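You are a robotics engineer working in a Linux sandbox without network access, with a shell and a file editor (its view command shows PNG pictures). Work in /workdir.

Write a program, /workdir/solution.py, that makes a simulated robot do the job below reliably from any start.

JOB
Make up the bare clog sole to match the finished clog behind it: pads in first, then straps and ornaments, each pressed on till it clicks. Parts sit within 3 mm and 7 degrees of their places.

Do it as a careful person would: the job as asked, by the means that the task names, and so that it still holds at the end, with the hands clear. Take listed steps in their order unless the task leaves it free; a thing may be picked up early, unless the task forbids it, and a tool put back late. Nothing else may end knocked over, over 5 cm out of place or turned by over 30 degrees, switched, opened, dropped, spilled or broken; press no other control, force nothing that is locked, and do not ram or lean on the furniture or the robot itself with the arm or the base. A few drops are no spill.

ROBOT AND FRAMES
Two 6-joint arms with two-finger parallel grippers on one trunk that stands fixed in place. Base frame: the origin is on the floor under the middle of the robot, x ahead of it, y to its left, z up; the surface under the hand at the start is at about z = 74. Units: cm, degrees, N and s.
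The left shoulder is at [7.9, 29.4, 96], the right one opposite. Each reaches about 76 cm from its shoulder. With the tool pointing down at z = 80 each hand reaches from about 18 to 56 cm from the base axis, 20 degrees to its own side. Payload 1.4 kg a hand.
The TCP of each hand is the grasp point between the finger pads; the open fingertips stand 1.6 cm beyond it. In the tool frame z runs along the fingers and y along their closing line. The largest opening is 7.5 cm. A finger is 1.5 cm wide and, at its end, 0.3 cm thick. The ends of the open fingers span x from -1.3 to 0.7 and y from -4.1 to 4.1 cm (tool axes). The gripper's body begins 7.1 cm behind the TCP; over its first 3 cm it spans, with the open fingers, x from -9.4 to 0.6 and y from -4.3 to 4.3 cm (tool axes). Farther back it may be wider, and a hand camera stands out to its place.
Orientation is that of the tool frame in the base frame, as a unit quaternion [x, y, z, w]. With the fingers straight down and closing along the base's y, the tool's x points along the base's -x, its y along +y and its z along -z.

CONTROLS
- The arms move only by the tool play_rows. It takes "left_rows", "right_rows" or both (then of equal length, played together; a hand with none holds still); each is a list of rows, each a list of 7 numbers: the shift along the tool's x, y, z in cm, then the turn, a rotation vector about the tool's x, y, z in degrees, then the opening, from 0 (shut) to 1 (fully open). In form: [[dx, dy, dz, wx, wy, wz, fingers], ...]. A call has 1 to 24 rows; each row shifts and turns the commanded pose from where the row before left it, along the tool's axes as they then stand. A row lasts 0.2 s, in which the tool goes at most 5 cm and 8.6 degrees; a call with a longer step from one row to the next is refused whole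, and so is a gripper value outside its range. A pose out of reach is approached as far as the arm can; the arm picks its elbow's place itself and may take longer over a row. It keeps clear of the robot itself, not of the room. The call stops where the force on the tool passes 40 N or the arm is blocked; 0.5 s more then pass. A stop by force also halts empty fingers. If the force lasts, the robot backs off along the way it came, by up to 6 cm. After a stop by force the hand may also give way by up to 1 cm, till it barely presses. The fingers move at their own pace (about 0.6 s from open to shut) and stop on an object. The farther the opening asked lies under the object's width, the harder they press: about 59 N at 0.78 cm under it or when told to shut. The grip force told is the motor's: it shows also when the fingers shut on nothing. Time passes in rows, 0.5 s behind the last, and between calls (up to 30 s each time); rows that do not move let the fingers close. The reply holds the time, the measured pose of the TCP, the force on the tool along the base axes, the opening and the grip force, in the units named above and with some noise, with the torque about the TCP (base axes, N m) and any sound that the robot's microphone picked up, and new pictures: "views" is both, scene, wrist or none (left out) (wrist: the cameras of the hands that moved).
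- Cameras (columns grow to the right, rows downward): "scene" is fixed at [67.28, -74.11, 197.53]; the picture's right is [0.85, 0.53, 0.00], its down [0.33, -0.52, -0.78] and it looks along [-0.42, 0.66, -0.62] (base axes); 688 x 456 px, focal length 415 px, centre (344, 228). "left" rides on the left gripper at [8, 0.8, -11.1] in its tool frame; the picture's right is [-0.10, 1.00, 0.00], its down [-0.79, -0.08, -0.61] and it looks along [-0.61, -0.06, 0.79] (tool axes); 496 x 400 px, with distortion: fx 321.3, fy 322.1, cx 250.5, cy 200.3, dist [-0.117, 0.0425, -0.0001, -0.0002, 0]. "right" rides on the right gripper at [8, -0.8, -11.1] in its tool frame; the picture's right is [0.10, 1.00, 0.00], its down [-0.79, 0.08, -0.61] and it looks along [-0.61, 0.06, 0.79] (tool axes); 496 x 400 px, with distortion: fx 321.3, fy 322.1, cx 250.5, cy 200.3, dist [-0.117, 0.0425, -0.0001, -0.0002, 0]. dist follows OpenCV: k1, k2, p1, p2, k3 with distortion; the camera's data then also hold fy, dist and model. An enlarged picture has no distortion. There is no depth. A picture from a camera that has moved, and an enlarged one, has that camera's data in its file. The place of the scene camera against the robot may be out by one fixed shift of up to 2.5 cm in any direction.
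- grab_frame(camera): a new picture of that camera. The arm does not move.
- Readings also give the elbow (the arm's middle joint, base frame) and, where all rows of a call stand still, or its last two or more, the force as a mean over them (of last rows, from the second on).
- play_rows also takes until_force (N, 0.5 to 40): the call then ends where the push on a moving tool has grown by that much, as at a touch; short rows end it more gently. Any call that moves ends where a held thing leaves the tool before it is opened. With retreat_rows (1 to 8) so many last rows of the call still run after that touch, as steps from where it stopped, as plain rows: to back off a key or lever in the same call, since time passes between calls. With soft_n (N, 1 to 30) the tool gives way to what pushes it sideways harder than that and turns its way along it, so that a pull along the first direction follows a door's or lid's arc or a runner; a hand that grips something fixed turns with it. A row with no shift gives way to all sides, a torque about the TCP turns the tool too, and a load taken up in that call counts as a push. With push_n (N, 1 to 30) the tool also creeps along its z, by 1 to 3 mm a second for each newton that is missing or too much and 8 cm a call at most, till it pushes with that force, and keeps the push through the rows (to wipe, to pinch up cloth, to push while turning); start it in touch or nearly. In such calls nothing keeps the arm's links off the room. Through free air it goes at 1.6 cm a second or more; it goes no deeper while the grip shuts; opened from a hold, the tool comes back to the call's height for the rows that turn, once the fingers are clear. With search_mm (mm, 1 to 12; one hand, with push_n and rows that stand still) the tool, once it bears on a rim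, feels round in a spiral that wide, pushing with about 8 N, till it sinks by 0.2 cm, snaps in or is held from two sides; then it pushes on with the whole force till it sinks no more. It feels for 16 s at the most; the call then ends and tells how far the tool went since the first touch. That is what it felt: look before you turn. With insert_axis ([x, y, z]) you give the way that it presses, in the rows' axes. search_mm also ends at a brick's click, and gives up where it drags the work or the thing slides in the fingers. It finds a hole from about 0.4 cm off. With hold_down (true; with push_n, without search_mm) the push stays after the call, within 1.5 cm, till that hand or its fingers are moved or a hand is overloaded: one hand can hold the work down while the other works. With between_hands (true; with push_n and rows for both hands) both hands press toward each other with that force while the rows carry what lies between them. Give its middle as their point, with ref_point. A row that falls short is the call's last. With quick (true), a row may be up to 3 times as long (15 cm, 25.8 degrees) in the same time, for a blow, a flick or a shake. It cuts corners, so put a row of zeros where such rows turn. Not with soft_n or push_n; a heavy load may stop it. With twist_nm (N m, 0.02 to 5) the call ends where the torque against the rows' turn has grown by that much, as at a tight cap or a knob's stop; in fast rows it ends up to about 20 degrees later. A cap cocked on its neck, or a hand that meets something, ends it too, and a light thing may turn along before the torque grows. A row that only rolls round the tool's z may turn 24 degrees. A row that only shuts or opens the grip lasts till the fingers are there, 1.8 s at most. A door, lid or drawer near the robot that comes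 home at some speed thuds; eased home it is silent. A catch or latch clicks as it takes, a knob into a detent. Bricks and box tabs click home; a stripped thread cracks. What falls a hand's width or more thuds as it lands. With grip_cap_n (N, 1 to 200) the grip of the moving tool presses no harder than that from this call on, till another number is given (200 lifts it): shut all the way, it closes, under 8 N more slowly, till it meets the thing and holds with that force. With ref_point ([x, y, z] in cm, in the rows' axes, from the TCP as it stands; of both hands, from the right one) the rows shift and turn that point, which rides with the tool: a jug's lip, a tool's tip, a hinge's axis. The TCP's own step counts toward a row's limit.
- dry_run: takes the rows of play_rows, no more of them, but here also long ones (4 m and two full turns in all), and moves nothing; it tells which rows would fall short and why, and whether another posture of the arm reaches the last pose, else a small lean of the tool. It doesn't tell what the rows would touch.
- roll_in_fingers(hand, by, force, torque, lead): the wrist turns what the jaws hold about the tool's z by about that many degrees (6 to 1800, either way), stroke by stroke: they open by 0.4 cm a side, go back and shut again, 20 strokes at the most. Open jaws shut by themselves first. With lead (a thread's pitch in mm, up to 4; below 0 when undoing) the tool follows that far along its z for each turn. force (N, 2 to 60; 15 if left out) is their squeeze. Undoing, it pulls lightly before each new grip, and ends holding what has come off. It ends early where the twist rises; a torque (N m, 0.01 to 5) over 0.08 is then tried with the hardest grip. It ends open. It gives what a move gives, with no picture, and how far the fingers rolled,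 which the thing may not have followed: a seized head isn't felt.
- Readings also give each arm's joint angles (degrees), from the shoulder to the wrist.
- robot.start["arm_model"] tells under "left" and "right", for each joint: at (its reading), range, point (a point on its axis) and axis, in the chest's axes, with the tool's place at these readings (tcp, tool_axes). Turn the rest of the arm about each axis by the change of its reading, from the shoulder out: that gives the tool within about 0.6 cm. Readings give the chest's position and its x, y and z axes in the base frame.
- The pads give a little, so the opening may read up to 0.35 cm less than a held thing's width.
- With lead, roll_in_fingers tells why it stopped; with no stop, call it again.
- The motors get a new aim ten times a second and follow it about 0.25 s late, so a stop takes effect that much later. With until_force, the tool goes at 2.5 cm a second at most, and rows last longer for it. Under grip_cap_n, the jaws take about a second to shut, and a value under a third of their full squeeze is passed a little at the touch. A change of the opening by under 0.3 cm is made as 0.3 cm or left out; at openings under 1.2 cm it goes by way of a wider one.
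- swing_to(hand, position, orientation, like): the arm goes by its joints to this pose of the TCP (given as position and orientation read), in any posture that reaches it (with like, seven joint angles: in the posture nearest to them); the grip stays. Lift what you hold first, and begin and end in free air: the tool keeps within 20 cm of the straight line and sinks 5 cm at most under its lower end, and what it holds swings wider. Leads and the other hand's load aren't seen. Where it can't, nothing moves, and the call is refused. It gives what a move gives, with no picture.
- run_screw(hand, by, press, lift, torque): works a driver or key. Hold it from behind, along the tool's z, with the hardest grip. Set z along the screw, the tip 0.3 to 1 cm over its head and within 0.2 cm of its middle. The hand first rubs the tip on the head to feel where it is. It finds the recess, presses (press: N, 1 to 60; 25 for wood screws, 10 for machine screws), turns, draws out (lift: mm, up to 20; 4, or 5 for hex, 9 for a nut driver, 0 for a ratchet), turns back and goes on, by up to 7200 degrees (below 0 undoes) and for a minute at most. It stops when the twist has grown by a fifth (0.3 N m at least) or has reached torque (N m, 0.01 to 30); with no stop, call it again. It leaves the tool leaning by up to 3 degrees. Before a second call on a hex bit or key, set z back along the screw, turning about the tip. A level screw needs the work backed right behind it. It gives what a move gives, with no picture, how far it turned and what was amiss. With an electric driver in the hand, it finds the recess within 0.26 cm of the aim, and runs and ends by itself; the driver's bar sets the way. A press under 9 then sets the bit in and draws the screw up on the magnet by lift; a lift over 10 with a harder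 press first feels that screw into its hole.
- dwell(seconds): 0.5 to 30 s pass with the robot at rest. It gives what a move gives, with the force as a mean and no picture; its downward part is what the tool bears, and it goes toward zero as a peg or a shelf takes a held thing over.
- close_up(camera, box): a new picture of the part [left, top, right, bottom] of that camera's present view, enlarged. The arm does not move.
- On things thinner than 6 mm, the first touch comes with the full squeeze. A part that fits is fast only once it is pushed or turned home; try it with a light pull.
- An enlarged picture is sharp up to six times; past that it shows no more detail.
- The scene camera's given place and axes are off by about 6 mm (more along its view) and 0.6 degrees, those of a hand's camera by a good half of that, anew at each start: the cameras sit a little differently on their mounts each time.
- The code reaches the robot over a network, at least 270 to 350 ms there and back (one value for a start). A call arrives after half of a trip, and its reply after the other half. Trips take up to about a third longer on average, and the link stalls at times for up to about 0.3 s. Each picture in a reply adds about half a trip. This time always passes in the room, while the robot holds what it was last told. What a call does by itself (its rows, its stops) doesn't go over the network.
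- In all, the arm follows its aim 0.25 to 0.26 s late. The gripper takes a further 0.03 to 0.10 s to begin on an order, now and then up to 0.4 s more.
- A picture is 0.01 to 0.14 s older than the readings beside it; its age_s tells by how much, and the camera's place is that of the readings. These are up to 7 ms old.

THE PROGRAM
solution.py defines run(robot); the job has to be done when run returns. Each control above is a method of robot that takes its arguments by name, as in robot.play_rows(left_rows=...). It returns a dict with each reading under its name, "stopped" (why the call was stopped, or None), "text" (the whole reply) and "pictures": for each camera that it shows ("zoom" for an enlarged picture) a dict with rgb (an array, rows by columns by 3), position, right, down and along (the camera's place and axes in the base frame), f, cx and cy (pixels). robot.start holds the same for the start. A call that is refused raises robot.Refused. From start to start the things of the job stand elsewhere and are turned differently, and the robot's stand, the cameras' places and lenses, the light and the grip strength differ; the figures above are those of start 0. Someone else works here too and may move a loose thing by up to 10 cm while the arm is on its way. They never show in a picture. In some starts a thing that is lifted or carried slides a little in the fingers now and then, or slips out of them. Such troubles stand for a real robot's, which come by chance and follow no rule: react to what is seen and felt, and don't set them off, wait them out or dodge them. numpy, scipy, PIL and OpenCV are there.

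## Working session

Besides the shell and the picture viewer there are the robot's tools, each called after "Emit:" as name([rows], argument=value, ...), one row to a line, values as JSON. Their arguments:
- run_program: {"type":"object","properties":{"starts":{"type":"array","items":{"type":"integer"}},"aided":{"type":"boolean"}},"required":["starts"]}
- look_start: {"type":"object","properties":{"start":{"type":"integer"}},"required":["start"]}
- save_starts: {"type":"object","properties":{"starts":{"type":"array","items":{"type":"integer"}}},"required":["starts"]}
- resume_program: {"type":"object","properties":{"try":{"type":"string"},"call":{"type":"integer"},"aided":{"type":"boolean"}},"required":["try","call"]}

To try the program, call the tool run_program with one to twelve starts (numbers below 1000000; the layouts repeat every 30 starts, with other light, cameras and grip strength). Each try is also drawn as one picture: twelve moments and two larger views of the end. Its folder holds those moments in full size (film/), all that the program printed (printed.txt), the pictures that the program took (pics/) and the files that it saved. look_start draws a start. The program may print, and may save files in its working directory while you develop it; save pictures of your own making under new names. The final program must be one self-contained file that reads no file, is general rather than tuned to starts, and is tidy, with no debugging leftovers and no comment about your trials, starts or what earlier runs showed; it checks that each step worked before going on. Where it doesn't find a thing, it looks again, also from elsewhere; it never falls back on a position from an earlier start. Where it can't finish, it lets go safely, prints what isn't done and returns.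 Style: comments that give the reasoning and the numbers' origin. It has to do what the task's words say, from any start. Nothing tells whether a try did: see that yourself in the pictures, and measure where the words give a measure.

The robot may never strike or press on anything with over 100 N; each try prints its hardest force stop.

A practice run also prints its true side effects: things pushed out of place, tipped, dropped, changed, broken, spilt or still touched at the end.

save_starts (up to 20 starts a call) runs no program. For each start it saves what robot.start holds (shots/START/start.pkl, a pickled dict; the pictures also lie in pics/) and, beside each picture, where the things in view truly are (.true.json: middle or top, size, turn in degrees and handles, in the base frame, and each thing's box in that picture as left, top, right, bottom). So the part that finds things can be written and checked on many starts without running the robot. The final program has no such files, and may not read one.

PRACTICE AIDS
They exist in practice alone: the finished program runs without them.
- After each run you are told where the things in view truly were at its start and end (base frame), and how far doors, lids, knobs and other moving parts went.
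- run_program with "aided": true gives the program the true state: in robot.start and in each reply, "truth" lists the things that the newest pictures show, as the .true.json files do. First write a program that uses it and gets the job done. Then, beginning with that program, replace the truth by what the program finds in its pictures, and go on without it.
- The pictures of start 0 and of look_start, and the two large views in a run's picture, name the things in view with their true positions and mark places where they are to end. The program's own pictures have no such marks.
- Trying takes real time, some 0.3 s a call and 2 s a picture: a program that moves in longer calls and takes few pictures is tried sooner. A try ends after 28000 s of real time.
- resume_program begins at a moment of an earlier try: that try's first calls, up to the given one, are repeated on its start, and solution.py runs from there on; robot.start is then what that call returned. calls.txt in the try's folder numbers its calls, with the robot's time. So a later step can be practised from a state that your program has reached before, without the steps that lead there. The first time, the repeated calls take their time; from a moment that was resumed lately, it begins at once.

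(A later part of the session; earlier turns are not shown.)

```bash
cd /workdir && cat src/c_models.py src/e_find.py
```

```text
# ----------------------------------------------------------------------------- the clog
# All sizes were measured by fitting these same models to close-ups taken from several sides.

BENCH_Z = 74.0
SOLE_HEIGHT, CLOG_HEIGHT = 3.4, 9.6
RISER = (28.0, 12.5, 4.0)          # the block that the finished clog stands on
PLAY = 0.05                        # between a part and the wall of its slot or recess
# The sole's frame lies in its flat top, x towards the toe.
SOLE_OUTLINE = np.array([
    (12.68, 0.26), (12.58, 1.45), (12.27, 2.17), (11.71, 2.75), (10.44, 3.56), (9.06, 4.15), (7.7, 4.47),
    (4.93, 4.84), (3.64, 4.68), (1.89, 4.31), (-1.39, 3.42), (-3.0, 3.03), (-5.34, 3.04), (-6.94, 2.97),
    (-8.53, 2.83), (-10.45, 2.31), (-11.28, 1.94), (-12.01, 1.41), (-12.33, 0.79), (-12.43, -0.1),
    (-12.34, -0.99), (-11.96, -1.68), (-11.33, -2.16), (-9.78, -2.83), (-8.74, -3.16), (-7.46, -3.36),
    (-6.17, -3.49), (-2.97, -3.65), (-0.24, -4.23), (1.63, -4.57), (3.31, -4.81), (5.0, -4.9),
    (7.54, -4.34), (8.97, -3.91), (10.58, -3.1), (11.79, -2.21), (12.24, -1.68), (12.58, -0.97)])
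LYING = shift(z=1.0) @ turn(y=90)  # a strap on its side, its crown towards x


def level_rim(outline, z, gap, hole=False):
    """Points along a closed anticlockwise outline, and at each the direction away from the material."""
    points, ahead = along_line(np.vstack([outline, outline[:1]]), gap)
    outward = ahead[:, ::-1] * ((-1, 1) if hole else (1, -1))
    return np.c_[points, np.full(len(points), z)], np.c_[outward, np.zeros(len(points))]


def faces_camera(points, outward, seen_at):
    return (unit(inv(seen_at)[:3, 3] - points) * outward).sum(1)


class Part:
    """A loose part. Its frame lies in the middle of its underside, z up."""

    rests = (np.eye(4),)              # the ways in which it can lie on a level surface
    depth = 0.0                       # how far it goes in, from the first touch to its seat
    caught = 0.0                      # once it has sunk this far, it has found the hole

    def __init__(self, name, colour, solid, seat, symmetry):
        self.name, self.colour, self.solid = name, colour, solid
        self.face = solid             # what of it always shows its colour
        self.seat = seat              # its place in the sole's frame
        self.symmetry = symmetry      # a turn about z after which it looks the same
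        self.height = solid.points[:, 2].max()
        self.boxes = [(solid.points.min(0), solid.points.max(0))]
        self.pose = None              # where it is known to be, in the base frame
        self.last = None              # where it was before it went missing
        self.handled = False          # once it has been in the fingers, it may turn up on the sole too
        self.seated = self.done = False

    def lose(self, spot):
        self.pose, self.last, self.seated, self.done = None, spot[:2], False, False

    def paint(self, view, seen_at, mask):
        return self.solid.paint(view, seen_at, mask)

    def look_for(self, cues, seen_at):
        cues.floor = self.depth + 0.1 if self.seated else -np.inf
        cues.outline(self.solid, seen_at, self.colour)


class Pad(Part):
    """An oval 0.8 thick. In the finished clog it stands 0.2 to 0.3 proud of the sole."""

    depth, caught = 0.6, 0.28

    def __init__(self, name, length, width, x, y):
        self.edge = ellipse(length / 2, width / 2)
        self.length, self.width, self.rim = length, width, level_rim(self.edge, 0.8, 0.2)
        super().__init__(name, "pad", Solid.prism(self.edge, [(0, 1), (0.8, 1)]), shift(x, y, -self.depth), 180)

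    def holes(self):
        return [self.edge + PLAY * unit(self.edge) + self.seat[:2, 3]]

    def look_for(self, cues, seen_at):
        """Besides the outline, the near edge of its top, which is lighter than its side."""
        super().look_for(cues, seen_at)
        points, outward = self.rim
        near = faces_camera(points, outward, seen_at) > 0.1
        cues.rim(points[near], outward[near], seen_at, "pad")


class Strap(Part):
    """A rigid arch, 2 wide (x) and 0.4 thick: two straight legs under a slightly squared half ellipse."""

    rests = (np.eye(4), LYING)
    width, depth, caught = 2.0, 1.0, 0.5

    def __init__(self, colour, half_span, leg, rise, x, y):
        self.half_span, self.leg, self.rise = half_span, leg, rise
        middle, outward = self.arch(np.linspace(0, 180, 25))
        middle = np.vstack([(half_span, 0), (half_span, 0.17), middle, (-half_span, 0.17), (-half_span, 0)])
        outward = np.vstack([(1, 0), (1, 0), outward, (-1, 0), (-1, 0)])
        section = np.array([(1, .155), (.955, .2), (-.955, .2), (-1, .155),
                            (-1, -.155), (-.955, -.2), (.955, -.2), (1, -.155)])
        taper = np.r_[0.5, np.ones(len(middle) - 2), 0.5]      # the feet are chamfered
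        rings = [np.c_[section[:, 0], m + k * section[:, 1:] * o] for m, o, k in zip(middle, outward, taper)]
        super().__init__(colour + " strap", colour, Solid(rings), shift(x, y, -self.depth), 180)
        # The brass stud for an ornament, and its washer.
        self.stud = Solid.prism(ellipse(0.3, 0.3, 12), [(self.height, 2), (self.height + 0.1, 1), (self.height + 0.55, 1)])
        self.boxes[0][1][2] += 0.55
        # Two rows of 25 stitches, 0.75 to either side and evenly spread over the arch's angle.
        middle, outward = self.arch(np.linspace(5, 175, 25))
        self.stitches = np.vstack([np.c_[np.full(25, side), middle + 0.22 * outward] for side in (-0.752, 0.752)])
        self.stitch_normals = np.tile(np.c_[np.zeros(25), outward], (2, 1))

    def arch(self, angles):
        """Points (y, z) on the arch's middle line, and its outward normals."""
        cos, sin, power = np.cos(np.radians(angles)), np.maximum(np.sin(np.radians(angles)), 1e-9), 0.82
        return (np.c_[self.half_span * cos, self.leg + self.rise * sin ** power],
                unit(np.c_[self.rise * power * sin ** (power - 1) * cos, self.half_span * sin]))

    def holes(self):
        corners = np.array([(1, 1), (-1, 1), (-1, -1), (1, -1)]) * (1 + PLAY, 0.2 + PLAY)
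        return [corners + self.seat[:2, 3] + (0, side * self.half_span) for side in (-1, 1)]

    def paint(self, view, seen_at, mask):
        return self.stud.paint(view, seen_at, super().paint(view, seen_at, mask))

    def look_for(self, cues, seen_at):
        others = cues.hidden
        cues.hidden = others | cv2.dilate(self.stud.paint(cues.view, seen_at, cues.view.blank()), np.ones((5, 5)))
        super().look_for(cues, seen_at)
        seen = apply(seen_at, self.stitches)
        # Stitches count once the outline has settled, if they face the camera and show as separate specks.
        if cues.reach <= 4 and cues.view.focal[0] / seen_at[2, 3] > 22:
            facing = (unit(seen) * (self.stitch_normals @ seen_at[:3, :3].T)).sum(1) < -0.3
            cues.dots(self.stitches[facing], cues.view.project(seen[facing]))
        cues.hidden = others


class Ornament(Part):
    """A button 0.8 high with a low dome on top and a socket for a strap's stud below."""

    depth, caught = 0.5, 0.25

    def __init__(self, name, colour, edge, width, symmetry):
        self.width = width
        super().__init__(name, colour, Solid.prism(edge, [(0, 1), (0.8, 1)]), None, symmetry)
        self.rim, self.dome = level_rim(edge, 0.8, 0.1), level_rim(ellipse(0.485, 0.485), 0.8, 0.2, hole=True)
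        self.face, self.strap = Solid.prism(edge, [(0.75, 1), (0.8, 1)]), None

    def look_for(self, cues, seen_at):
        """Only its flat top shows well: that is brighter than its sides and its dome."""
        points, outward = self.rim
        near = faces_camera(points, outward, seen_at) > 0
        cues.rim(points[near], outward[near], seen_at, "bright")
        cues.rim(points[~near], outward[~near], seen_at, "bright", plain=False)
        cues.rim(*self.dome, seen_at, "bright", noise=2.0)


def make_parts():
    """The pads, the straps from the lowest to the highest, and the ornaments."""
    angle = np.linspace(0, 2 * np.pi, 72, endpoint=False)
    petals = ellipse(1, 1, 72) * (1.158 + 0.34 * np.abs(np.sin(3 * angle)))[:, None]
    pads = [Pad("long pad", 6.2, 4.0, 5.343, 0.087), Pad("round pad", 5.0, 4.2, -7.885, -0.212)]
    straps = [Strap("yellow", 2.983, 1.44, 2.25, 8.746, 0.16), Strap("red", 3.995, 1.5, 3.285, 4.944, 0.0),
              Strap("blue", 3.355, 1.58, 4.41, 1.144, -0.22)]
    ornaments = [Ornament("brass ornament", "yellow", ellipse(0.855, 0.855, 32), 1.7, 30) for _ in range(2)]
    return pads, straps, ornaments + [Ornament("flower ornament", "white", petals, 2.7, 60)]


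class Sole:
    """A sole with whatever is already seated on it."""

    def __init__(self, parts):
        self.parts = parts
        self.pose = None
        self.solid = Solid.prism(SOLE_OUTLINE, [(-SOLE_HEIGHT, 1), (0, 1)])
        self.boxes = [(np.array([x0, -y, -SOLE_HEIGHT]), np.array([x1, y, 0]))
                      for x0, x1, y in ((-12.5, -1.5, 3.7), (-1.5, 10, 4.9), (10, 12.7, 3.6))]
        self.outline = level_rim(SOLE_OUTLINE, 0, 0.4)
        self.rims = {part: [np.concatenate(k) for k in zip(*(level_rim(h, 0, 0.25, True) for h in part.holes()))]
                     for part in parts if not isinstance(part, Ornament)}

    def bears(self, place):
        return cv2.pointPolygonTest(SOLE_OUTLINE.astype(np.float32), tuple((inv(self.pose) @ place)[:2, 3]), False) > 0

    def put(self, place):
        self.pose = place
        for part in self.parts:
            if part.seated:
                part.pose = place @ part.seat

    def paint(self, view, seen_at, mask):
        return self.solid.paint(view, seen_at, mask)

    def look_for(self, cues, seen_at):
        others, covered = cues.hidden, cues.view.blank()
        standing = [part for part in self.parts if part.seated and not isinstance(part, Pad)]
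        # Ornaments hide straps, and a strap those that are farther from the camera.
        for part in sorted(standing, key=lambda part: (isinstance(part, Strap),
                                                       np.linalg.norm(apply(seen_at @ part.seat, (0, 0, 3))))):
            if isinstance(part, Strap):
                cues.seat = part.seat
                part.look_for(cues, seen_at @ part.seat)
                cues.seat, cues.floor = np.eye(4), -np.inf
            cues.hidden = others | cv2.dilate(part.paint(cues.view, seen_at @ part.seat, covered), np.ones((7, 7)))
        cues.rim(*self.outline, seen_at, "wood", noise=1.5)
        for part, rim in self.rims.items():
            if not part.seated:
                cues.rim(*rim, seen_at, "wood")
        cues.hidden = others


# ----------------------------------------------------------------------------- finding things

WORK_AREA = np.array([(12.0, -42.0), (88.0, 60.0)])      # what the two arms can reach of the bench


def fit_near(thing, shot, place, spread, reaches, others=()):
    """Refine a thing's pose from a guess in the base frame. The fit's `place` is the result there.

    The spread is given along the level, along the vertical, about the level and about the vertical.
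    """
    camera, spread = shot.camera, np.repeat(spread, (2, 1, 2, 1))
    fit = Fit(thing, shot.view, inv(camera) @ place, inv(camera), spread, reaches, shot.hidden(others))
    fit.place = camera @ fit.pose
    return fit


def search_sole(sole, shot):
    """Find the sole anywhere in a picture: match its shape from above, then fit the best matches."""
    cell, corner, half = 0.5, np.array([0.0, -45.0]), 30
    x, y = np.meshgrid(corner[0] + cell * np.arange(200), corner[1] + cell * np.arange(230))
    points = apply(inv(shot.camera), np.stack([x, y, np.full_like(x, BENCH_Z + SOLE_HEIGHT)], -1))
    pixels = shot.view.project(points)
    seen = (shot.view.holds(pixels, 1) & (np.linalg.norm(points[..., :2], axis=-1) < 1.2 * points[..., 2])
            & (sample(shot.hidden(), pixels) == 0)).astype(np.float32)
    colours = sample(shot.view.rgb, pixels)
    wood, mat = likeness("wood", colours) * seen, likeness("mat", colours) * seen
    inner = np.zeros((2 * half + 1, 2 * half + 1), np.float32)
    cv2.fillPoly(inner, [np.round(SOLE_OUTLINE / cell + half).astype(np.int32)], 1)
    around = cv2.dilate(inner, cv2.getStructuringElement(cv2.MORPH_ELLIPSE, (9, 9))) - inner
    matches = []
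    for yaw in range(0, 180, 6):
        spin = cv2.getRotationMatrix2D((half, half), -yaw, 1)
        inside, ring = (cv2.warpAffine(m, spin, m.shape) for m in (inner, around))
        for flip in (1, -1):     # wood inside and mat around count for it, their opposites against it
            match = (cv2.matchTemplate(2 * wood - seen, inside[::flip, ::flip].copy(), cv2.TM_CCORR)
                     + cv2.matchTemplate(mat - 1.5 * wood, ring[::flip, ::flip].copy(), cv2.TM_CCORR))
            _, value, _, spot = cv2.minMaxLoc(match)
            matches.append((value, yaw + 90 - 90 * flip, corner + cell * (np.array(spot) + half)))
    best, tried = None, []
    for _, yaw, spot in sorted(matches, key=lambda m: -m[0]):
        if len(tried) < 5 and not any(abs(wrap(yaw - a)) < 15 and np.linalg.norm(spot - b) < 4 for a, b in tried):
            tried.append((yaw, spot))
            guess = shift(*spot, BENCH_Z + SOLE_HEIGHT) @ turn(z=yaw)
            fit = fit_near(sole, shot, guess, (3, 1.5, 3, 10), (12, 8, 6, 4, 3, 2))
            on_bench = fit.place[2, 3] < guess[2, 3] + 0.6 * RISER[2]      # and so not the finished clog
            if on_bench and fit.score > 0.75 and fit.count > (best.count if best else 80):
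                best = fit
                if best.score > 0.9:
                    break
    return best


def colour_mask(shot, colour):
    """Where the picture has a colour, with stitches filled in and thin fringes taken away."""
    mask, block = (likeness(colour, shot.view.rgb) > 0.5).astype(np.uint8), np.ones((3, 3))
    return cv2.morphologyEx(cv2.morphologyEx(mask, cv2.MORPH_CLOSE, block), cv2.MORPH_OPEN, block)


def fit_part(part, shot, place, spread, reaches, others=()):
    """As fit_near. `merit` also asks that the colour fills the outline and ends there; `shown` is the share in sight."""
    fit = fit_near(part, shot, place, spread, reaches, others)
    free = 1 - shot.hidden(others, 1)
    drawn = part.solid.paint(shot.view, fit.pose, shot.view.blank())
    border = int(0.4 * shot.view.focal[0] / max(fit.pose[2, 3], 5)) + 1
    coloured = colour_mask(shot, part.colour) & free & cv2.dilate(drawn, np.ones((2 * border + 1,) * 2))
    inside = shot.view.holds(shot.view.project(apply(fit.pose, part.solid.points)), 0).mean()
    fit.shown = inside * (drawn & free).sum() / max(drawn.sum(), 1)
    face = part.face.paint(shot.view, fit.pose, shot.view.blank()) & free
    fit.cover = (face & coloured).sum() / max((face | coloured & (1 - drawn)).sum(), 1)
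    fit.merit = fit.score * fit.cover
    return fit


def match_patch(part, shot, patch, floor, others):
    """The best fit of a part resting at height `floor` to a patch of its colour, or None.

    Every rest and heading is drawn over the patch; the two that cover it best are refined.
    """
    view, camera = shot.view, shot.camera
    to_camera, free = inv(camera), 1 - shot.hidden(others, 1)

    def drawn(place):
        return part.solid.paint(view, to_camera @ place, view.blank()) & free

    def ground(mask, z):
        moments = cv2.moments(mask)
        ray = camera[:3, :3] @ view.rays(np.array([moments["m10"], moments["m01"]]) / max(moments["m00"], 1))
        return camera[:3, 3] + ray * (z - camera[2, 3]) / min(ray[2], -0.05)

    guesses, area = [], np.count_nonzero(patch)
    for rest in part.rests:
        middle = apply(rest, part.solid.points.mean(0))
        spot = ground(patch, floor + middle[2])
        if not (WORK_AREA[0] < spot[:2]).all() or not (spot[:2] < WORK_AREA[1]).all():
            return None
        for yaw in range(0, part.symmetry if lean(rest) < 45 else 360, 15):
            place = shift(*spot) @ turn(z=yaw) @ shift(*-middle) @ rest
            mask = drawn(place)
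            if not 0.15 < np.count_nonzero(mask) / area < 6:
                break
            place = shift(*(spot - ground(mask, spot[2]))) @ place
            mask = drawn(place)
            guesses.append((np.count_nonzero(mask & patch) / np.count_nonzero(mask | patch), place))
    fits = [fit_part(part, shot, place, (1, 0.15, 0.5, 15), (6, 4, 3, 2), others)
            for cover, place in sorted(guesses, key=lambda g: -g[0])[:2] if cover > 0.45]
    return max(fits, key=lambda fit: fit.merit, default=None)


def search_part(part, shot, floor, others=()):
    """Likely places of a part resting at height `floor`, best first. Known things (`others`) are left out."""
    mask = colour_mask(shot, part.colour) & (1 - shot.hidden(others, 1))
    count, labels, stats, _ = cv2.connectedComponentsWithStats(mask)
    fits = [match_patch(part, shot, (labels == i).astype(np.uint8), floor, others)
            for i in range(1, count) if stats[i, 4] > 40]
    return sorted((fit for fit in fits if fit and fit.merit > 0.35 and fit.shown > 0.6), key=lambda fit: -fit.merit)
```

```bash
cd /workdir && cat src/d_arm.py
```

```text
# ----------------------------------------------------------------------------- the arms

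FULL_OPENING, FULL_SQUEEZE = 7.5, 200
TIP = 1.6                          # the fingertips stand this far beyond the TCP
JOINTS = [0, 1, 3, 4, 5, 6]        # the third of the seven listed joints never moves
# Measured by pressing on the bench and by slow sweeps to and fro: a joint's stiffness (N m per
# degree), its backlash behind the reading, and how far its command must lead before it moves.
STIFFNESS = np.radians([80, 80, 80, 10, 10, 10])
BACKLASH = np.array([0.14, 0.03, 0.01, 0.04, 0.09, 0.06])
DEAD_BAND = np.array([0.27, 0.68, 0.42, 0.38, 0.5, 0.4]) + BACKLASH
NIMBLE = np.array([0.3, 0.3, 0.35, 1, 1, 1])      # how freely each joint is used for small steps
CAMERA_AT = (8.7, 0, -12)          # the middle of the camera's case, in the tool's frame
TOUCH = 3.0                        # in free air, friction alone reads as up to 2 N of downward force
UP = np.array([0, 0, 1.0])
DOWN = turn(y=180)                 # the tool pointing down, its camera towards the robot


class Fingers:
    """The two fingers, in the tool's frame."""

    # Height, front, back and thickness of a finger's sections, from its outline in the hand camera.
    SECTIONS = ((TIP, 0.6, -0.8, 0.24), (-1.23, 0.62, -2.66, 0.74), (-6.0, 0.63, -5.77, 2.7))

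    def __init__(self, gap):
        inner = gap / 2 + 0.025
        self.solids = [Solid([[(front, side * inner, z), (front, side * (inner + thick), z),
                               (back, side * (inner + min(thick, 0.3)), z), (back, side * inner, z)]
                              for z, front, back, thick in self.SECTIONS]) for side in (-1, 1)]
        box = np.array([(1, 1), (-1, 1), (-1, -1), (1, -1)]) * (5.2, max(inner + 3.3, 4.8)) + (-4.3, 0)
        self.body = Solid.prism(box, [(-9, 1), (-5.5, 1)])
        # Balls (x, y, z, radius) that cover the fingers, the gripper's body and the camera on its stalk.
        balls = []
        for z in (1.3, 0.6, -0.3, -1.3, -2.8, -4.4, -6.0):
            back, thick = np.interp(-z, [-TIP, 1.23, 6], [-0.8, -3.0, -8.0]), np.interp(-z, [-TIP, 1.23, 6], [.5, .8, 2.7])
            balls += [(x, side * (inner + thick / 2), z, thick / 2)
                      for side in (-1, 1) for x in np.linspace(back + thick / 2, 0.6 - thick / 2, 3)]
        balls += [(x, y, -8.6, 1.6) for x in (-7.8, -4.4, -1) for y in (-2.9, 0, 2.9)]
        balls += [(-4.4, 0, z, 4.0) for z in (-12, -16, -20)]
        self.balls = np.array(balls + [(*CAMERA_AT, 1.7), (5.5, 0, -13.5, 1.5), (2, 0, -14, 1.5)])

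    def look_for(self, cues, seen_at):
        others = cues.hidden
        cues.hidden = cv2.dilate(self.body.paint(cues.view, seen_at, cues.view.blank()), np.ones((41, 41)))
        for solid in self.solids:
            cues.outline(solid, seen_at, "finger")
        cues.hidden = others

    def paint(self, view, seen_at, mask):
        for solid in self.solids + [self.body]:
            solid.paint(view, seen_at, mask)
        return mask


def told_camera(picture):
    return pose(nearest_rotation(np.transpose([picture[axis] for axis in ("right", "down", "along")])), picture["position"])


class Shot:
    """A hand camera's picture together with the state of the arm that took it."""

    def __init__(self, arm, picture):
        self.arm, self.view = arm, View(picture)
        self.joints, self.fingers = arm.q, Fingers(max(arm.gap, 0.0))
        self.part, self.held = arm.part, arm.held

    @property
    def camera(self):
        return self.arm.tool(self.joints) @ self.arm.mount

    def hidden(self, others=(), margin=3):
        """Mask of what the hand covers, and of what other things (thing, pose in the base frame) cover."""
        mask, to_camera = self.fingers.paint(self.view, inv(self.arm.mount), self.view.blank()), inv(self.camera)
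        if self.part:
            self.part.paint(self.view, inv(self.arm.mount) @ self.held, mask)
        for thing, place in others:
            if apply(to_camera, place[:3, 3])[2] > 6:
                thing.paint(self.view, to_camera @ place, mask)
        return cv2.dilate(mask, np.ones((2 * margin + 1,) * 2))


class Arm:
    """One arm. It is steered by its joint angles, since its errors (offsets, friction, give) lie there.

    `q` are the angles as read and `aim` as commanded. Poses are true ones: they include the offsets
    of the joints and of the arm's foot, and the camera's mount, that calibration finds.
    """

    def __init__(self, robot, side):
        self.robot, self.side = robot, side
        start = robot.start
        model = start["arm_model"][side]
        chest = pose(np.transpose(start["chest axes"]), start["chest position"])
        self.zero, self.range = np.array(model["at"])[JOINTS], np.array(model["range"])[JOINTS]
        self.points = apply(chest, np.array(model["point"])[JOINTS])
        self.axes = unit(np.array(model["axis"])[JOINTS] @ chest[:3, :3].T)
        self.flange = chest @ pose(nearest_rotation(np.transpose(model["tool_axes"])), model["tcp"])
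        self.offsets, self.foot, self.bias = np.zeros(6), np.zeros(3), np.zeros(6)
        self.q = self.aim = self.zero
        self.opening = FULL_OPENING
        self.part, self.held = None, None       # what it holds, and that part's pose in the tool's frame
        self.grip_gap = 0.0                     # the fingers' gap when they had shut on it
        self.clicked = self.stopped = False
        self.read(start)
        self.aim = self.first = self.q
        self.given_mount = self.mount = inv(self.chain(self.q)[0]) @ told_camera(start["pictures"][side])

    def links(self, angles):
        """The tool's pose, and a point on each joint's axis with its direction."""
        matrix, place, points, axes = np.eye(3), np.zeros(3), [], []
        for point, axis, angle in zip(self.points, self.axes, angles - self.zero):
            points.append(matrix @ point + place)
            axes.append(matrix @ axis)
            matrix = matrix @ rot(axis * angle)
            place = points[-1] - matrix @ point
        return pose(matrix, place) @ self.flange, points, axes

    def chain(self, angles):
        """The tool's pose, and its shift and turn (base axes) for a degree of each joint."""
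        tool, points, axes = self.links(angles)
        return tool, np.c_[np.radians(np.cross(axes, tool[:3, 3] - points)), axes].T

    def true_chain(self, q):
        tool, rates = self.chain(q + self.offsets)
        tool[:3, 3] += self.foot
        return tool, rates

    def correct(self, values):
        """Take on six joint offsets, a step of the camera's mount, and how far off the TCP was read at the start."""
        self.offsets, self.mount = values[:6], self.given_mount @ step(values[6:12])
        self.foot = values[12:] + (self.chain(self.first)[0] - self.chain(self.first + self.offsets)[0])[:3, 3]

    def allows(self, q, margin):
        """Whether the arm can take these angles with `margin` degrees to spare."""
        tool, points, _ = self.links(q)
        upper, camera = unit(points[2] - points[1]), apply(tool, CAMERA_AT) - points[1]
        # Near its full stretch the elbow can't steer the tool any more. Folded up, it brings the
        # camera to the upper arm, and the robot halts when their middles are 5 cm apart.
        return ((q > self.range[:, 0] + margin).all() and (q < self.range[:, 1] - margin).all()
                and q[2] > 16 + 2.5 * margin
                and np.linalg.norm(camera - upper * np.clip(camera @ upper, -6, 26)) > 6 + margin / 3)

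    def tool(self, q=None):
        return self.true_chain(self.q if q is None else q)[0]

    def solve(self, goal, near=None, margin=4.0):
        """Readings at which the tool has this pose; None if that is within `margin` degrees of a joint's end."""
        if near is None:
            out = goal[:3, 3] - self.points[0]
            bearing = np.degrees(np.arctan2(out[1], out[0]))
            near = (bearing * self.axes[0, 2], 35, 80, 55, 90, wrap(heading(goal, 1) - 90 - bearing))
        q, weights = np.array(near), np.array([1, 1, 1, 0.3, 0.3, 0.3])
        for _ in range(14):
            tool, rates = self.true_chain(q)
            miss, rates = difference(goal, tool) * weights, rates * weights[:, None]
            if np.linalg.norm(miss) < 0.002:
                return q if self.allows(q, margin) else None
            change = np.linalg.solve(rates.T @ rates + 1e-5 * np.eye(6), rates.T @ miss)
            q = q + change * min(1, 25 / np.abs(change).max())
        return None

    def read(self, reply):
        """Take in a reply. Joint angles and the tool's pose are both rounded, so they are merged."""
        side = self.side
        q = np.array(reply[side + "_joint angles"])[JOINTS]
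        told = pose(Rotation.from_quat(reply[side + "_orientation"]).as_matrix(), reply[side + "_position"])
        tool, rates = self.chain(q)
        weights = 0.05 / np.array([0.012, 0.012, 0.012, 0.06, 0.06, 0.06])
        rates, miss = rates * weights[:, None], difference(told, tool) * weights
        q = q + np.linalg.solve(rates.T @ rates + np.eye(6), rates.T @ miss)
        self.q = np.clip(self.q, q - BACKLASH, q + BACKLASH)
        self.told, self.gap = told, reply[side + "_grip_width"]
        self.load = reply[side + "_wrist_force"][2]        # how hard the tool bears down
        self.listen(reply)

    def listen(self, reply):
        self.clicked |= any(sound in str(reply.get("heard")) for sound in ("snap", "click"))
        return reply

    def play(self, aims, opening=None, **options):
        """Command these joint angles, a row each."""
        self.opening = self.opening if opening is None else float(np.clip(opening, 0, FULL_OPENING))
        aims = list(aims)
        while aims:
            rows, last = [], self.aim
            while aims and len(rows) < 24:
                share = 1.0
                while True:      # a row may go 5 cm and 8.6 degrees
                    aim = last + share * (aims[0] - last)
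                    row = unstep(inv(self.chain(last)[0]) @ self.chain(aim)[0])
                    if np.linalg.norm(row[:3]) < 4.8 and np.linalg.norm(row[3:]) < 8.4:
                        break
                    share *= 0.7
                if share == 1.0:
                    aims.pop(0)
                rows.append([*map(float, row), self.opening / FULL_OPENING])
                last = aim
            reply = self.robot.play_rows(**{self.side + "_rows": rows}, **options)
            self.aim = last
            self.read(reply)
            self.stopped = reply["stopped"] or "out of reach" in reply["text"]
            if self.stopped:     # the robot has then put its command where the tool is
                self.aim, self.bias, aims = self.q, np.zeros(6), []
            if self.part and self.gap < 0.5 * self.grip_gap:
                self.part.lose(self.tool()[:3, 3])
                self.part = None
                raise Setback("it slipped out of the fingers")

    def lead(self):
        """Where each command lies in its joint's dead band, from -1 to 1."""
        return np.clip((self.aim - self.q - self.bias) / DEAD_BAND, -1, 1)

    def follow(self, path, opening=None, learn=True):
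        """Go through these angles, each command leading by the joint's dead band."""
        start, lead, aims = self.q, self.lead(), []
        for before, q in zip([start] + path, path):
            lead = np.clip(lead + (q - before) / 0.06, -1, 1)
            aims.append(q + self.bias + lead * DEAD_BAND)
        self.play(aims, opening)
        if learn and not self.stopped:
            # A joint that has moved shows where the middle of its dead band lies in this posture.
            moved = (np.abs(self.q - start) > 0.2) & (np.abs(lead) == 1)
            self.bias = self.bias + 0.3 * moved * np.clip(path[-1] - self.q, -1.5, 1.5)

    def line(self, goal, pace):
        """Readings along the straight way to a pose, `pace` cm apart; None if a part of it is out of reach."""
        here, q, path = self.tool(), self.q, []
        way = unstep(inv(here) @ goal)
        count = int(np.ceil(max(np.linalg.norm(way[:3]) / pace, np.linalg.norm(way[3:]) / (3 * pace), 1)))
        for i in range(count):
            q = self.solve(here @ step(way * (i + 1) / count), q, margin=1.0)
            if q is None:
                return None
            path.append(q)
        return path

    def glide(self, goal, pace=1.0):
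        path = self.line(goal, pace)
        if path is None:
            raise Setback("a straight move is out of reach")
        self.follow(path)

    def nudge(self, goal, force=0.0):
        """A small step of the command towards a pose, and so much more force downwards.

        While it moves, the arm wavers by about a millimetre, which a stretched elbow turns into several.
        So the steps are short, and the nimble wrist does more of them than the sticky shoulder, at the
        price of a degree or so of lean. A joint that has to move also takes up a third of its dead band.
        """
        tool, rates = self.true_chain(self.q)
        miss, weights = difference(goal, tool), 1 / np.array([0.03, 0.03, 0.03, 0.3, 0.3, 0.15])
        for part, most in ((miss[:2], 0.15), (miss[2:3], 0.15), (miss[3:], 1.0)):
            part *= min(0.7, most / (np.linalg.norm(part) + 1e-9))
        weighted = rates * weights[:, None]
        change = np.linalg.solve(weighted.T @ weighted + np.diag(1 / NIMBLE ** 2), weighted.T @ (weights * miss))
        needed = np.abs(change) * np.linalg.norm(rates[:3], axis=0) > 0.03
        change += needed * (np.sign(change) - self.lead()) * DEAD_BAND / 3
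        self.play([self.aim + change + self.push_lead(tool[:3, 3], force * -UP)])

    def relax(self):
        """Bring the commands well inside the dead bands, so that nothing jumps when the fingers shut or open."""
        self.play([self.q + self.bias + 0.6 * self.lead() * DEAD_BAND] * 2)

    def settle_at(self, goal):
        """Come to rest within 1 mm of a pose's height and 2 mm of its place; tells whether it did."""
        relaxed = False
        for _ in range(40):
            miss = difference(goal, self.tool())
            there = abs(miss[2]) < 0.1 and np.linalg.norm(miss[:2]) < 0.2
            if there and relaxed or self.load > 3 * TOUCH:
                return there
            relaxed = there
            self.relax() if there else self.nudge(goal)
        return False

    def touch_down(self, farthest):
        """Go straight down till the tool bears on something; tells whether it did within so many cm."""
        start, fell = self.tool(), np.inf
        for _ in range(40):
            sunk = start[2, 3] - self.tool()[2, 3]
            if self.load > TOUCH and fell < 0.07 or self.clicked or sunk > farthest:
                break
            self.nudge(shift(z=-sunk - 0.3) @ start)
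            fell = start[2, 3] - self.tool()[2, 3] - sunk
        return self.load > TOUCH

    def tips(self):
        """The front and back corners of the fingers' ends, midway between the two."""
        return apply(self.tool(), [(x, 0, TIP) for x in Fingers.SECTIONS[0][1:3]])

    def press(self, point, hardest):
        """Bear down on a point, 3 N harder at a time, till it clicks; then ease off.

        The robot gives up once its command leads by 14 cm or 22 degrees, which a leaning tool at full
        stretch reaches at 20 N. So the last of the force is given a little along the fingers, which
        loads the wrist less; at a quarter of the downward force it doesn't slide the sole.
        """
        base, along = self.aim, self.tool()[:3, 2] * (1, 1, 0)
        leads = [self.push_lead(point, 0.7 * max(force - 10, 0) * along - force * UP) for force in range(3, hardest + 1, 3)]
        eased = base - leads[0] * 0.7
        for lead in leads:
            if self.clicked:
                break
            self.play([base + lead] * 2)
            if self.stopped:
                return
        self.play([self.aim + (eased - self.aim) * share for share in (0.4, 0.7, 1, 1)])

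    def push_lead(self, point, force):
        """How far the commands must lead for the tool to bear on a point with just this force."""
        tool, rates = self.true_chain(self.q)
        moment = np.cross(point - tool[:3, 3], force) / 100
        return (np.degrees(rates[:3]).T @ force / 100 + rates[3:].T @ moment) / STIFFNESS

    def set_fingers(self, opening, squeeze=FULL_SQUEEZE):
        self.play([self.aim] * 5, opening, grip_cap_n=squeeze)      # they take up to 1 s, and may start 0.4 s late

    def shoot(self):
        """A picture at rest: if the arm has crept on since its last reading, it is read again."""
        for again in (True, True, False):
            picture = self.listen(self.robot.grab_frame(camera=self.side))["pictures"][self.side]
            if not again or np.linalg.norm((told_camera(picture) @ inv(self.given_mount) - self.told)[:3, 3]) < 0.16:
                return Shot(self, picture)
            self.play([self.aim])

    def zoom(self, shot, point, width):
        """An enlarged picture, `width` cm across, around a point that `shot` shows."""
        seen = apply(inv(shot.camera), point)
        size = shot.view.size * np.clip(width * shot.view.focal[0] / seen[2] / shot.view.size[0], 0.2, 1)
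        corner = np.clip(shot.view.project(seen) - size / 2, 0, shot.view.size - size)
        box = [int(k) for k in (*corner, *(corner + size))]
        return Shot(self, self.listen(self.robot.close_up(camera=self.side, box=box))["pictures"]["zoom"])


def calibrate(arms, sightings, finger_fits):
    """Fit each arm's offsets and its camera's mount; returns the sole's pose and the worst miss.

    Every sighting (shot, fit) shows the same level sole of known height. The spreads are those of the
    robot's description: a wrist some degrees off, a camera some millimetres and half a degree, and
    the fingertips some millimetres.
    """
    spread = np.repeat([0.8, 2.5, 0.35, 0.4, 0.45], 3)
    noise = np.array([0.05, 0.05, 0.05, 0.17, 0.17, 0.12])
    first = sightings[-1][0].camera @ sightings[-1][1].pose

    def misses(x):
        for arm, values in zip(arms, x[3:].reshape(len(arms), -1) * spread):
            arm.correct(values)
        sole = shift(x[0], x[1], BENCH_Z + SOLE_HEIGHT) @ turn(z=x[2])
        out = [unstep(inv(sole) @ shot.camera @ fit.pose) / noise for shot, fit in sightings]
        # The fingers' outline ties the camera to the fingertips much better than it tells a turn.
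        out += [unstep(shift(z=-TIP) @ arm.mount @ fit.pose @ shift(z=TIP)) / (0.015, 0.015, 0.015, 0.5, 0.5, 0.3)
                for arm, fit in finger_fits]
        return np.concatenate(out + [x[3:]])

    result = least_squares(misses, np.r_[first[:2, 3], heading(first), np.zeros(len(spread) * len(arms))],
                           loss="soft_l1", f_scale=2.0, max_nfev=25)
    left = misses(result.x)[:6 * len(sightings)].reshape(-1, 6) * noise
    x, y, yaw = result.x[:3]
    return shift(x, y, BENCH_Z + SOLE_HEIGHT) @ turn(z=yaw), np.linalg.norm(left[:, :3], axis=1).max()
```

```bash
cd /workdir && cat src/f_plan.py
```

```text
# ----------------------------------------------------------------------------- planning

HOVER = 2.5          # the last look before a grip or a fit is from this far above it
BACK_OUT = 3.0       # having let go, the fingers first draw back this far along their length


class Block:
    """A box that is only ever in the way."""

    def __init__(self, place, low, high):
        self.pose, self.boxes = place, [(np.array(low), np.array(high))]
        corners = np.array([(high[0], high[1]), (low[0], high[1]), (low[0], low[1]), (high[0], low[1])])
        self.paint = Solid.prism(corners, [(low[2], 1), (high[2], 1)]).paint


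def gap_between(thing, balls):
    """The least gap between a thing's boxes and balls (x, y, z, radius in the base frame)."""
    points, gap = apply(inv(thing.pose), balls[:, :3]), np.inf
    for low, high in thing.boxes:
        out = np.maximum(low - points, points - high)
        gap = min(gap, (np.linalg.norm(np.maximum(out, 0), axis=1) + np.minimum(out.max(1), 0) - balls[:, 3]).min())
    return gap


class Bench:
    """What is known to lie where."""

    def __init__(self):
        self.pads, self.straps, self.ornaments = make_parts()
        self.parts = self.pads + self.straps + self.ornaments
        self.sole = Sole(self.parts)
        self.pattern = []         # the riser and the finished clog on it
        self.mat = np.zeros((WORK_AREA[1] - WORK_AREA[0]).astype(int), np.uint8)      # 1 cm cells seen to be mat
        self.mat_outline = None
        # The plate that the arms stand on and the mast, as the scene camera shows them.
        self.robot = [Block(np.eye(4), (-20, -48, 80), (11, 48, 92)), Block(np.eye(4), (-20, -4, 80), (3, 4, 200))]
        # Things may be moved unseen, so hands travel above them all: at first above the finished clog.
        self.ceiling = BENCH_Z + RISER[2] + CLOG_HEIGHT

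    def things(self, *without):
        return [t for t in [self.sole] + self.parts + self.pattern if t.pose is not None and t not in without]

    def known(self, *without):
        return [(thing, thing.pose) for thing in self.things(*without)]

    def in_recess(self, part):
        """Whether it is a pad that lies near enough to its seat to have sunk in, at least on one side."""
        return isinstance(part, Pad) and np.linalg.norm((self.sole.pose @ part.seat - part.pose)[:2, 3]) < 1.5

    def loose(self):
        return [part for part in self.parts if not part.seated]

    def clearance(self, balls, *without):
        return min(gap_between(thing, balls) for thing in self.things(*without) + self.robot)

    def in_front(self, thing, place, shot):
        """The known things that may hide some of a thing at this place from the camera."""
        ends, eye = apply(place, thing.solid.points[::5]), shot.camera[:3, 3]
        ends = ends[ends[:, 2] > ends[:, 2].mean()]
        points = np.vstack([eye + share * (ends - eye) for share in np.linspace(0.3, 0.97, 16)])
        return [(other, other.pose) for other in self.things(thing)
                if gap_between(other, np.c_[points, np.zeros(len(points))]) < 0]

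    def note_mat(self, shot):
        cells = np.moveaxis(np.indices(self.mat.shape), 0, -1) + WORK_AREA[0] + 0.5
        points = apply(inv(shot.camera), np.dstack([cells, np.full(self.mat.shape, BENCH_Z)]))
        pixels = shot.view.project(points)
        seen = shot.view.holds(pixels) & (np.linalg.norm(points[..., :2], axis=-1) < points[..., 2])
        self.mat |= seen & (sample(colour_mask(shot, "mat") & (1 - shot.hidden()), pixels) > 0)
        cells = np.argwhere(cv2.erode(self.mat, np.ones((3, 3))))
        if len(cells):
            self.mat_outline = cv2.convexHull((cells + WORK_AREA[0] + 0.5).astype(np.float32))

    def beyond_mat(self, points):
        """How far the farthest of these points lies outside the mat. There stand other people's things."""
        return max((-cv2.pointPolygonTest(self.mat_outline, tuple(map(float, p[:2])), True) for p in points), default=0)


def moved_balls(place, balls):
    return np.c_[apply(place, balls[:, :3]), balls[:, 3]]


def part_balls(part):
    return np.c_[part.solid.points[::5], np.zeros(len(part.solid.points[::5]))]


def grip_from_above(tilt, lowest, band):
    """Tool pose whose fingers close along y, reach down to `lowest`, and bear on a band of heights around x = 0."""
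    tool = turn(y=-tilt) @ DOWN
    (z0, front, back0, _), (z1, _, back1, _) = Fingers.SECTIONS[:2]
    along, across = (k.ravel() for k in np.mgrid[0:1:30j, 0:1:15j])
    width = front - back0 - (back1 - back0) * along
    face = apply(tool, np.c_[front - across * width, 0 * along, z0 + (z1 - z0) * along])
    rise = lowest - face[:, 2].min()
    bearing = (face[:, 2] + rise > band[0]) & (face[:, 2] + rise < band[1])
    return shift(-np.average(face[bearing, 0], weights=width[bearing]), 0, rise) @ tool


class Grasp:
    """A way to hold a part: the tool's pose in the part's frame, the width held and the opening before."""

    def __init__(self, tool, width):
        self.tool, self.width, self.opening = tool, width, width and min(width + 1.6, FULL_OPENING)

    def spun(self, angle):
        return Grasp(turn(z=angle) @ self.tool, self.width)

    def centred(self, held):
        """Where a part that stood at `held` in the tool's frame is once the fingers have shut on it."""
        x, _, z, _, pitch, _ = unstep(held @ self.tool)
        return step((x, 0, z, 0, pitch, 0)) @ inv(self.tool)


def top_grasps(part, tilt):
    """The grips for seating a part. They leave free as much of a pad or ornament as has to go in first."""
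    if isinstance(part, Strap):      # across the crown, so that both feet are pushed alike
        return [Grasp(turn(z=90) @ grip_from_above(tilt, part.height - 1.3, (part.height - 0.4, part.height)), part.width)]
    if isinstance(part, Pad):
        tool = grip_from_above(tilt, 0.42, (0, part.height))
        return [Grasp(tool, part.width), Grasp(turn(z=90) @ tool, part.length)]
    return [Grasp(turn(z=spin) @ grip_from_above(tilt, 0.22, (0, part.height)), part.width)
            for spin in range(0, part.symmetry, 30)]


def short_grasps(strap, tilt):
    """Grips across a strap short of its crown, which reach that much farther. They won't do for pressing it home."""
    return [Grasp(shift(0, -short, -0.1 * short ** 2) @ grasp.tool, grasp.width)
            for grasp in top_grasps(strap, tilt) for short in (0.8, 1.6)]


def far_grasps(part, tilt, short):
    """Low grips on a flat part from any side, `short` of its middle. They only do for drawing it nearer."""
    tool = shift(-short * part.width) @ grip_from_above(tilt, 0.15, (0, part.height))
    return [Grasp(turn(z=spin) @ tool, np.ptp((part.rim[0] @ rot((0, 0, spin)))[:, 1]))
            for spin in range(0, part.symmetry, 10)]


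def leg_grasp(strap, side, facing, tilt):
    """The grip on the straight part of one leg of a lying strap."""
    tool = shift(1.2, side * strap.half_span) @ turn(z=facing) @ grip_from_above(tilt, 1.0, (0, 2))
    return Grasp(inv(LYING) @ tool, 0.4)


class Move:
    """One arm takes a part and brings it to `to`: a pose in the sole's frame, or else one on the mat."""

    def __init__(self, kind, arm, grasp, to):
        self.kind, self.arm, self.grasp, self.to = kind, arm, grasp, to      # the kind is seat, carry or pull


class Planner:
    """Chooses the arm and the grip. The tool can only lean about its closing line, which keeps the
    fingers flat on the part; leaning forwards adds up to 17 cm of reach."""

    TILTS = (-16, -8, 0, 8, 16, 23, 30, 35, 39, 43, 47)      # at 47 degrees the camera is 2 cm above the mat
    STRAP_TILTS = TILTS + (52, 57)                            # a strap is held higher up
    # A lying strap is taken with the tool leaning 46 degrees over its crown, and turned up till it is
    # 6 degrees short of upright: that leaves the camera, then the gripper, 2 cm above the mat. It
    # drops the rest by itself, as the highest strap does from anywhere within 15 degrees.
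    RIGHTING_TILT = 46
    NEARLY_UP = shift(x=1) @ turn(y=6) @ shift(x=-1)
    AWKWARD = 12.0            # the cost of a grip with the arm all but stretched
    EXTRA_MOVE = 4.0          # the cost of putting a part down and taking it up again

    def __init__(self, arms, bench):
        self.arms, self.bench = arms, bench
        self.failed = []      # (part, arm, lean of the tool) of moves that went wrong; the next had better differ

    def cost(self, arm, part, place, grasp, slack=False):
        """How awkward it is to hold the part there, coming from above and backing out; infinite if impossible.

        A plan keeps margins in hand; with `slack`, as it is carried out, they may be used up.
        """
        tool, margin, least_gap = place @ grasp.tool, *((1.0, -0.3) if slack else (4.0, 0.15))
        q, backed = arm.solve(tool, None, margin), tool @ shift(z=-BACK_OUT)
        around = [] if q is None else [arm.solve(at, q, margin) for at in (shift(z=HOVER) @ tool, backed)]
        if q is None or any(angles is None for angles in around):
            return np.inf
        elbow = min(angles[2] for angles in around + [q])      # near 0 the arm is stretched, and clumsy
        balls = np.vstack([moved_balls(at, Fingers(grasp.opening).balls) for at in (tool, backed)])
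        under = [self.bench.sole, getattr(part, "strap", None)] if place[2, 3] > BENCH_Z + 2 else []
        gap = min(self.bench.clearance(balls, part, *under), (balls[:, 2] - BENCH_Z - balls[:, 3])[balls[:, 3] > 1].min() - 1)
        if gap < least_gap:
            return np.inf
        outside = self.bench.beyond_mat(balls[(balls[:, 3] > 1.4) & (balls[:, 2] - balls[:, 3] < BENCH_Z + 7)])
        failures = sum(p is part and a is arm and abs(angle - lean(tool)) < 3 for p, a, angle in self.failed)
        return ((max(55 - elbow, 0) / 12) ** 2 + (q[5] / 90) ** 2 + ((q[4] - 90) / 35) ** 2 + (180 - lean(tool)) / 20
                + 2 * max(1 - gap, 0) + max(outside - 2, 0) + 2 * failures)

    def cheapest(self, arm, part, place, grasp):
        """The cost and turn of the best of the part's like-looking headings."""
        return min((self.cost(arm, part, place @ turn(z=spin), grasp), spin) for spin in range(0, 360, part.symmetry))

    def ways_to_hold(self, part, place, tilts, grasps=top_grasps):
        """(cost, arm, grasp) for an upright part, the cheapest first. An oval held by its ends is apt to spin out."""
        ways = [(cost + grasp.width - part.width, arm, grasp.spun(spin)) for arm in self.arms for tilt in tilts
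                for grasp in grasps(part, tilt) for cost, spin in [self.cheapest(arm, part, place, grasp)]]
        return sorted((way for way in ways if way[0] < np.inf), key=lambda way: way[0])

    def ways_to_take_lying(self, strap, place, facings, tilts):
        ways = [(self.cost(arm, strap, place, grasp), arm, grasp)
                for arm in self.arms for side in (-1, 1) for facing in facings for tilt in tilts
                for grasp in [leg_grasp(strap, side, facing, tilt)]]
        return sorted((way for way in ways if way[0] < np.inf), key=lambda way: way[0])

    def ways_to_seat(self, part):
        """A leaning tool sees the seat badly and can't press hard, so here its lean counts for more."""
        seat = self.bench.sole.pose @ part.seat
        return sorted(((cost + ((180 - lean(grasp.tool)) / 19) ** 3, arm, grasp)
                       for cost, arm, grasp in self.ways_to_hold(part, seat, self.TILTS)), key=lambda way: way[0])

    def straight_home(self, part, place, seatings):
        """The cost and the best single move from there to the part's seat."""
        best = (np.inf, None)
        for cost, arm, grasp in seatings:
            if cost < best[0]:
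                more, spin = self.cheapest(arm, part, place, grasp)
                if cost + more < best[0]:
                    best = (cost + more, Move("seat", arm, grasp.spun(spin), part.seat @ turn(z=-spin)))
        return best

    def to_the_mat(self, part, start, ways, rest, onward):
        """The cost and the best move to a free spot of the mat, `onward` being the cost of going on from there."""
        sole, best, usable = self.bench.sole, (np.inf, None), 0
        spots = [start] + [np.array((x, y)) for x in range(24, 60, 4) for y in range(-24, 44, 4)]

        def detour(spot):       # both arms work best 35 cm from their shoulders
            return (np.linalg.norm(spot - start) / 20 + np.linalg.norm(spot - sole.pose[:2, 3]) / 40
                    + sum(max(np.linalg.norm(spot - arm.points[0, :2]) - 42, 0) for arm in {way[1] for way in ways[:1]}) / 6)

        for spot in sorted(spots, key=detour) if ways else []:
            if self.bench.clearance(np.array([(*spot, BENCH_Z + 1, 0)]), part) < 4:
                continue
            options = []
            for yaw in range(0, 360, 30):
                place = shift(*spot, BENCH_Z) @ turn(z=yaw) @ rest
                balls = moved_balls(place, part_balls(part))
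                if self.bench.clearance(balls, part) > 2.5 and self.bench.beyond_mat(balls[::4]) < 0:
                    options += [(cost + self.cost(arm, part, place, grasp), Move("carry", arm, grasp, place))
                                for cost, arm, grasp in ways[:3]]
            options = [(cost + detour(spot) + onward(move.to), move)
                       for cost, move in sorted(options, key=lambda option: option[0])[:6] if cost < np.inf]
            best = min([best] + options, key=lambda option: option[0])
            usable += any(cost < np.inf for cost, _ in options)
            if usable == 8:
                break
        return best

    def way_to_pull(self, part):
        """A move that draws a flat part up to 6 cm over the mat, about towards the arm's shoulder."""
        for short in (0, 0.1, 0.2):
            ways = self.ways_to_hold(part, part.pose, self.TILTS[-4:], lambda *given: far_grasps(*given, short))
            for length, swerve in ((k, a) for k in (6, 4, 2) for a in (0, -25, 25, -50, 50)):
                for _, arm, grasp in ways[:4]:
                    towards = rot((0, 0, swerve)) @ unit((arm.points[0] - part.pose[:3, 3]) * (1, 1, 0))
                    places = [shift(*towards * k) @ part.pose for k in range(2, length + 1, 2)]
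                    if all(self.bench.clearance(moved_balls(place, part_balls(part)), part) > 1
                           and self.cost(arm, part, place, grasp) < np.inf for place in places):
                        return Move("pull", arm, grasp, places[-1])
        return None

    def next_move(self, part):
        start, seatings = part.pose[:2, 3], self.ways_to_seat(part)
        if not seatings:
            raise Setback("no arm reaches its seat")

        def home_from(place):
            return self.straight_home(part, place, seatings[:4])[0]

        def ways_to_right(place):
            return self.ways_to_take_lying(part, place, [180], [self.RIGHTING_TILT])

        if lean(part.pose) < 45:
            cost, move = self.straight_home(part, part.pose, seatings)
            if cost > seatings[0][0] + self.EXTRA_MOVE + 2:      # it may be better to hand it on by way of the mat
                strap = isinstance(part, Strap)
                ways = self.ways_to_hold(part, part.pose, self.STRAP_TILTS if strap else self.TILTS)
                awkward = not ways or ways[0][0] > self.AWKWARD
                if awkward and strap:
                    ways = self.ways_to_hold(part, part.pose, self.STRAP_TILTS, short_grasps) or ways
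                relay_cost, relay = self.to_the_mat(part, start, ways, np.eye(4), home_from)
                move = relay if relay_cost + self.EXTRA_MOVE / 2 < cost else move
                if awkward and not strap:
                    move = self.way_to_pull(part) or move
        else:
            _, move = self.to_the_mat(part, start, ways_to_right(part.pose), self.NEARLY_UP,
                                      lambda place: min(home_from(place @ inv(self.NEARLY_UP)), 40))
            if not move:      # no room or reach to right it where it is: lay it down elsewhere first
                _, move = self.to_the_mat(part, start, self.ways_to_take_lying(part, part.pose, [0, 180], self.TILTS), LYING,
                                          lambda place: min([way[0] for way in ways_to_right(place)], default=np.inf))
        if not move:
            raise Setback("no arm reaches it")
        return move

    def way_out(self, arm):
        """A move that puts down what the arm holds, standing or lying as it now hangs."""
        part, place = arm.part, arm.tool() @ arm.held
        ways = [(0, arm, Grasp(inv(arm.held), arm.gap))]
        for rest in sorted(part.rests + (self.NEARLY_UP,), key=lambda rest: abs(lean(rest) - lean(place))):
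            _, move = self.to_the_mat(part, place[:2, 3], ways, rest, lambda place: 0)
            if move:
                return move
        raise Setback("there is nowhere to put it down")
```

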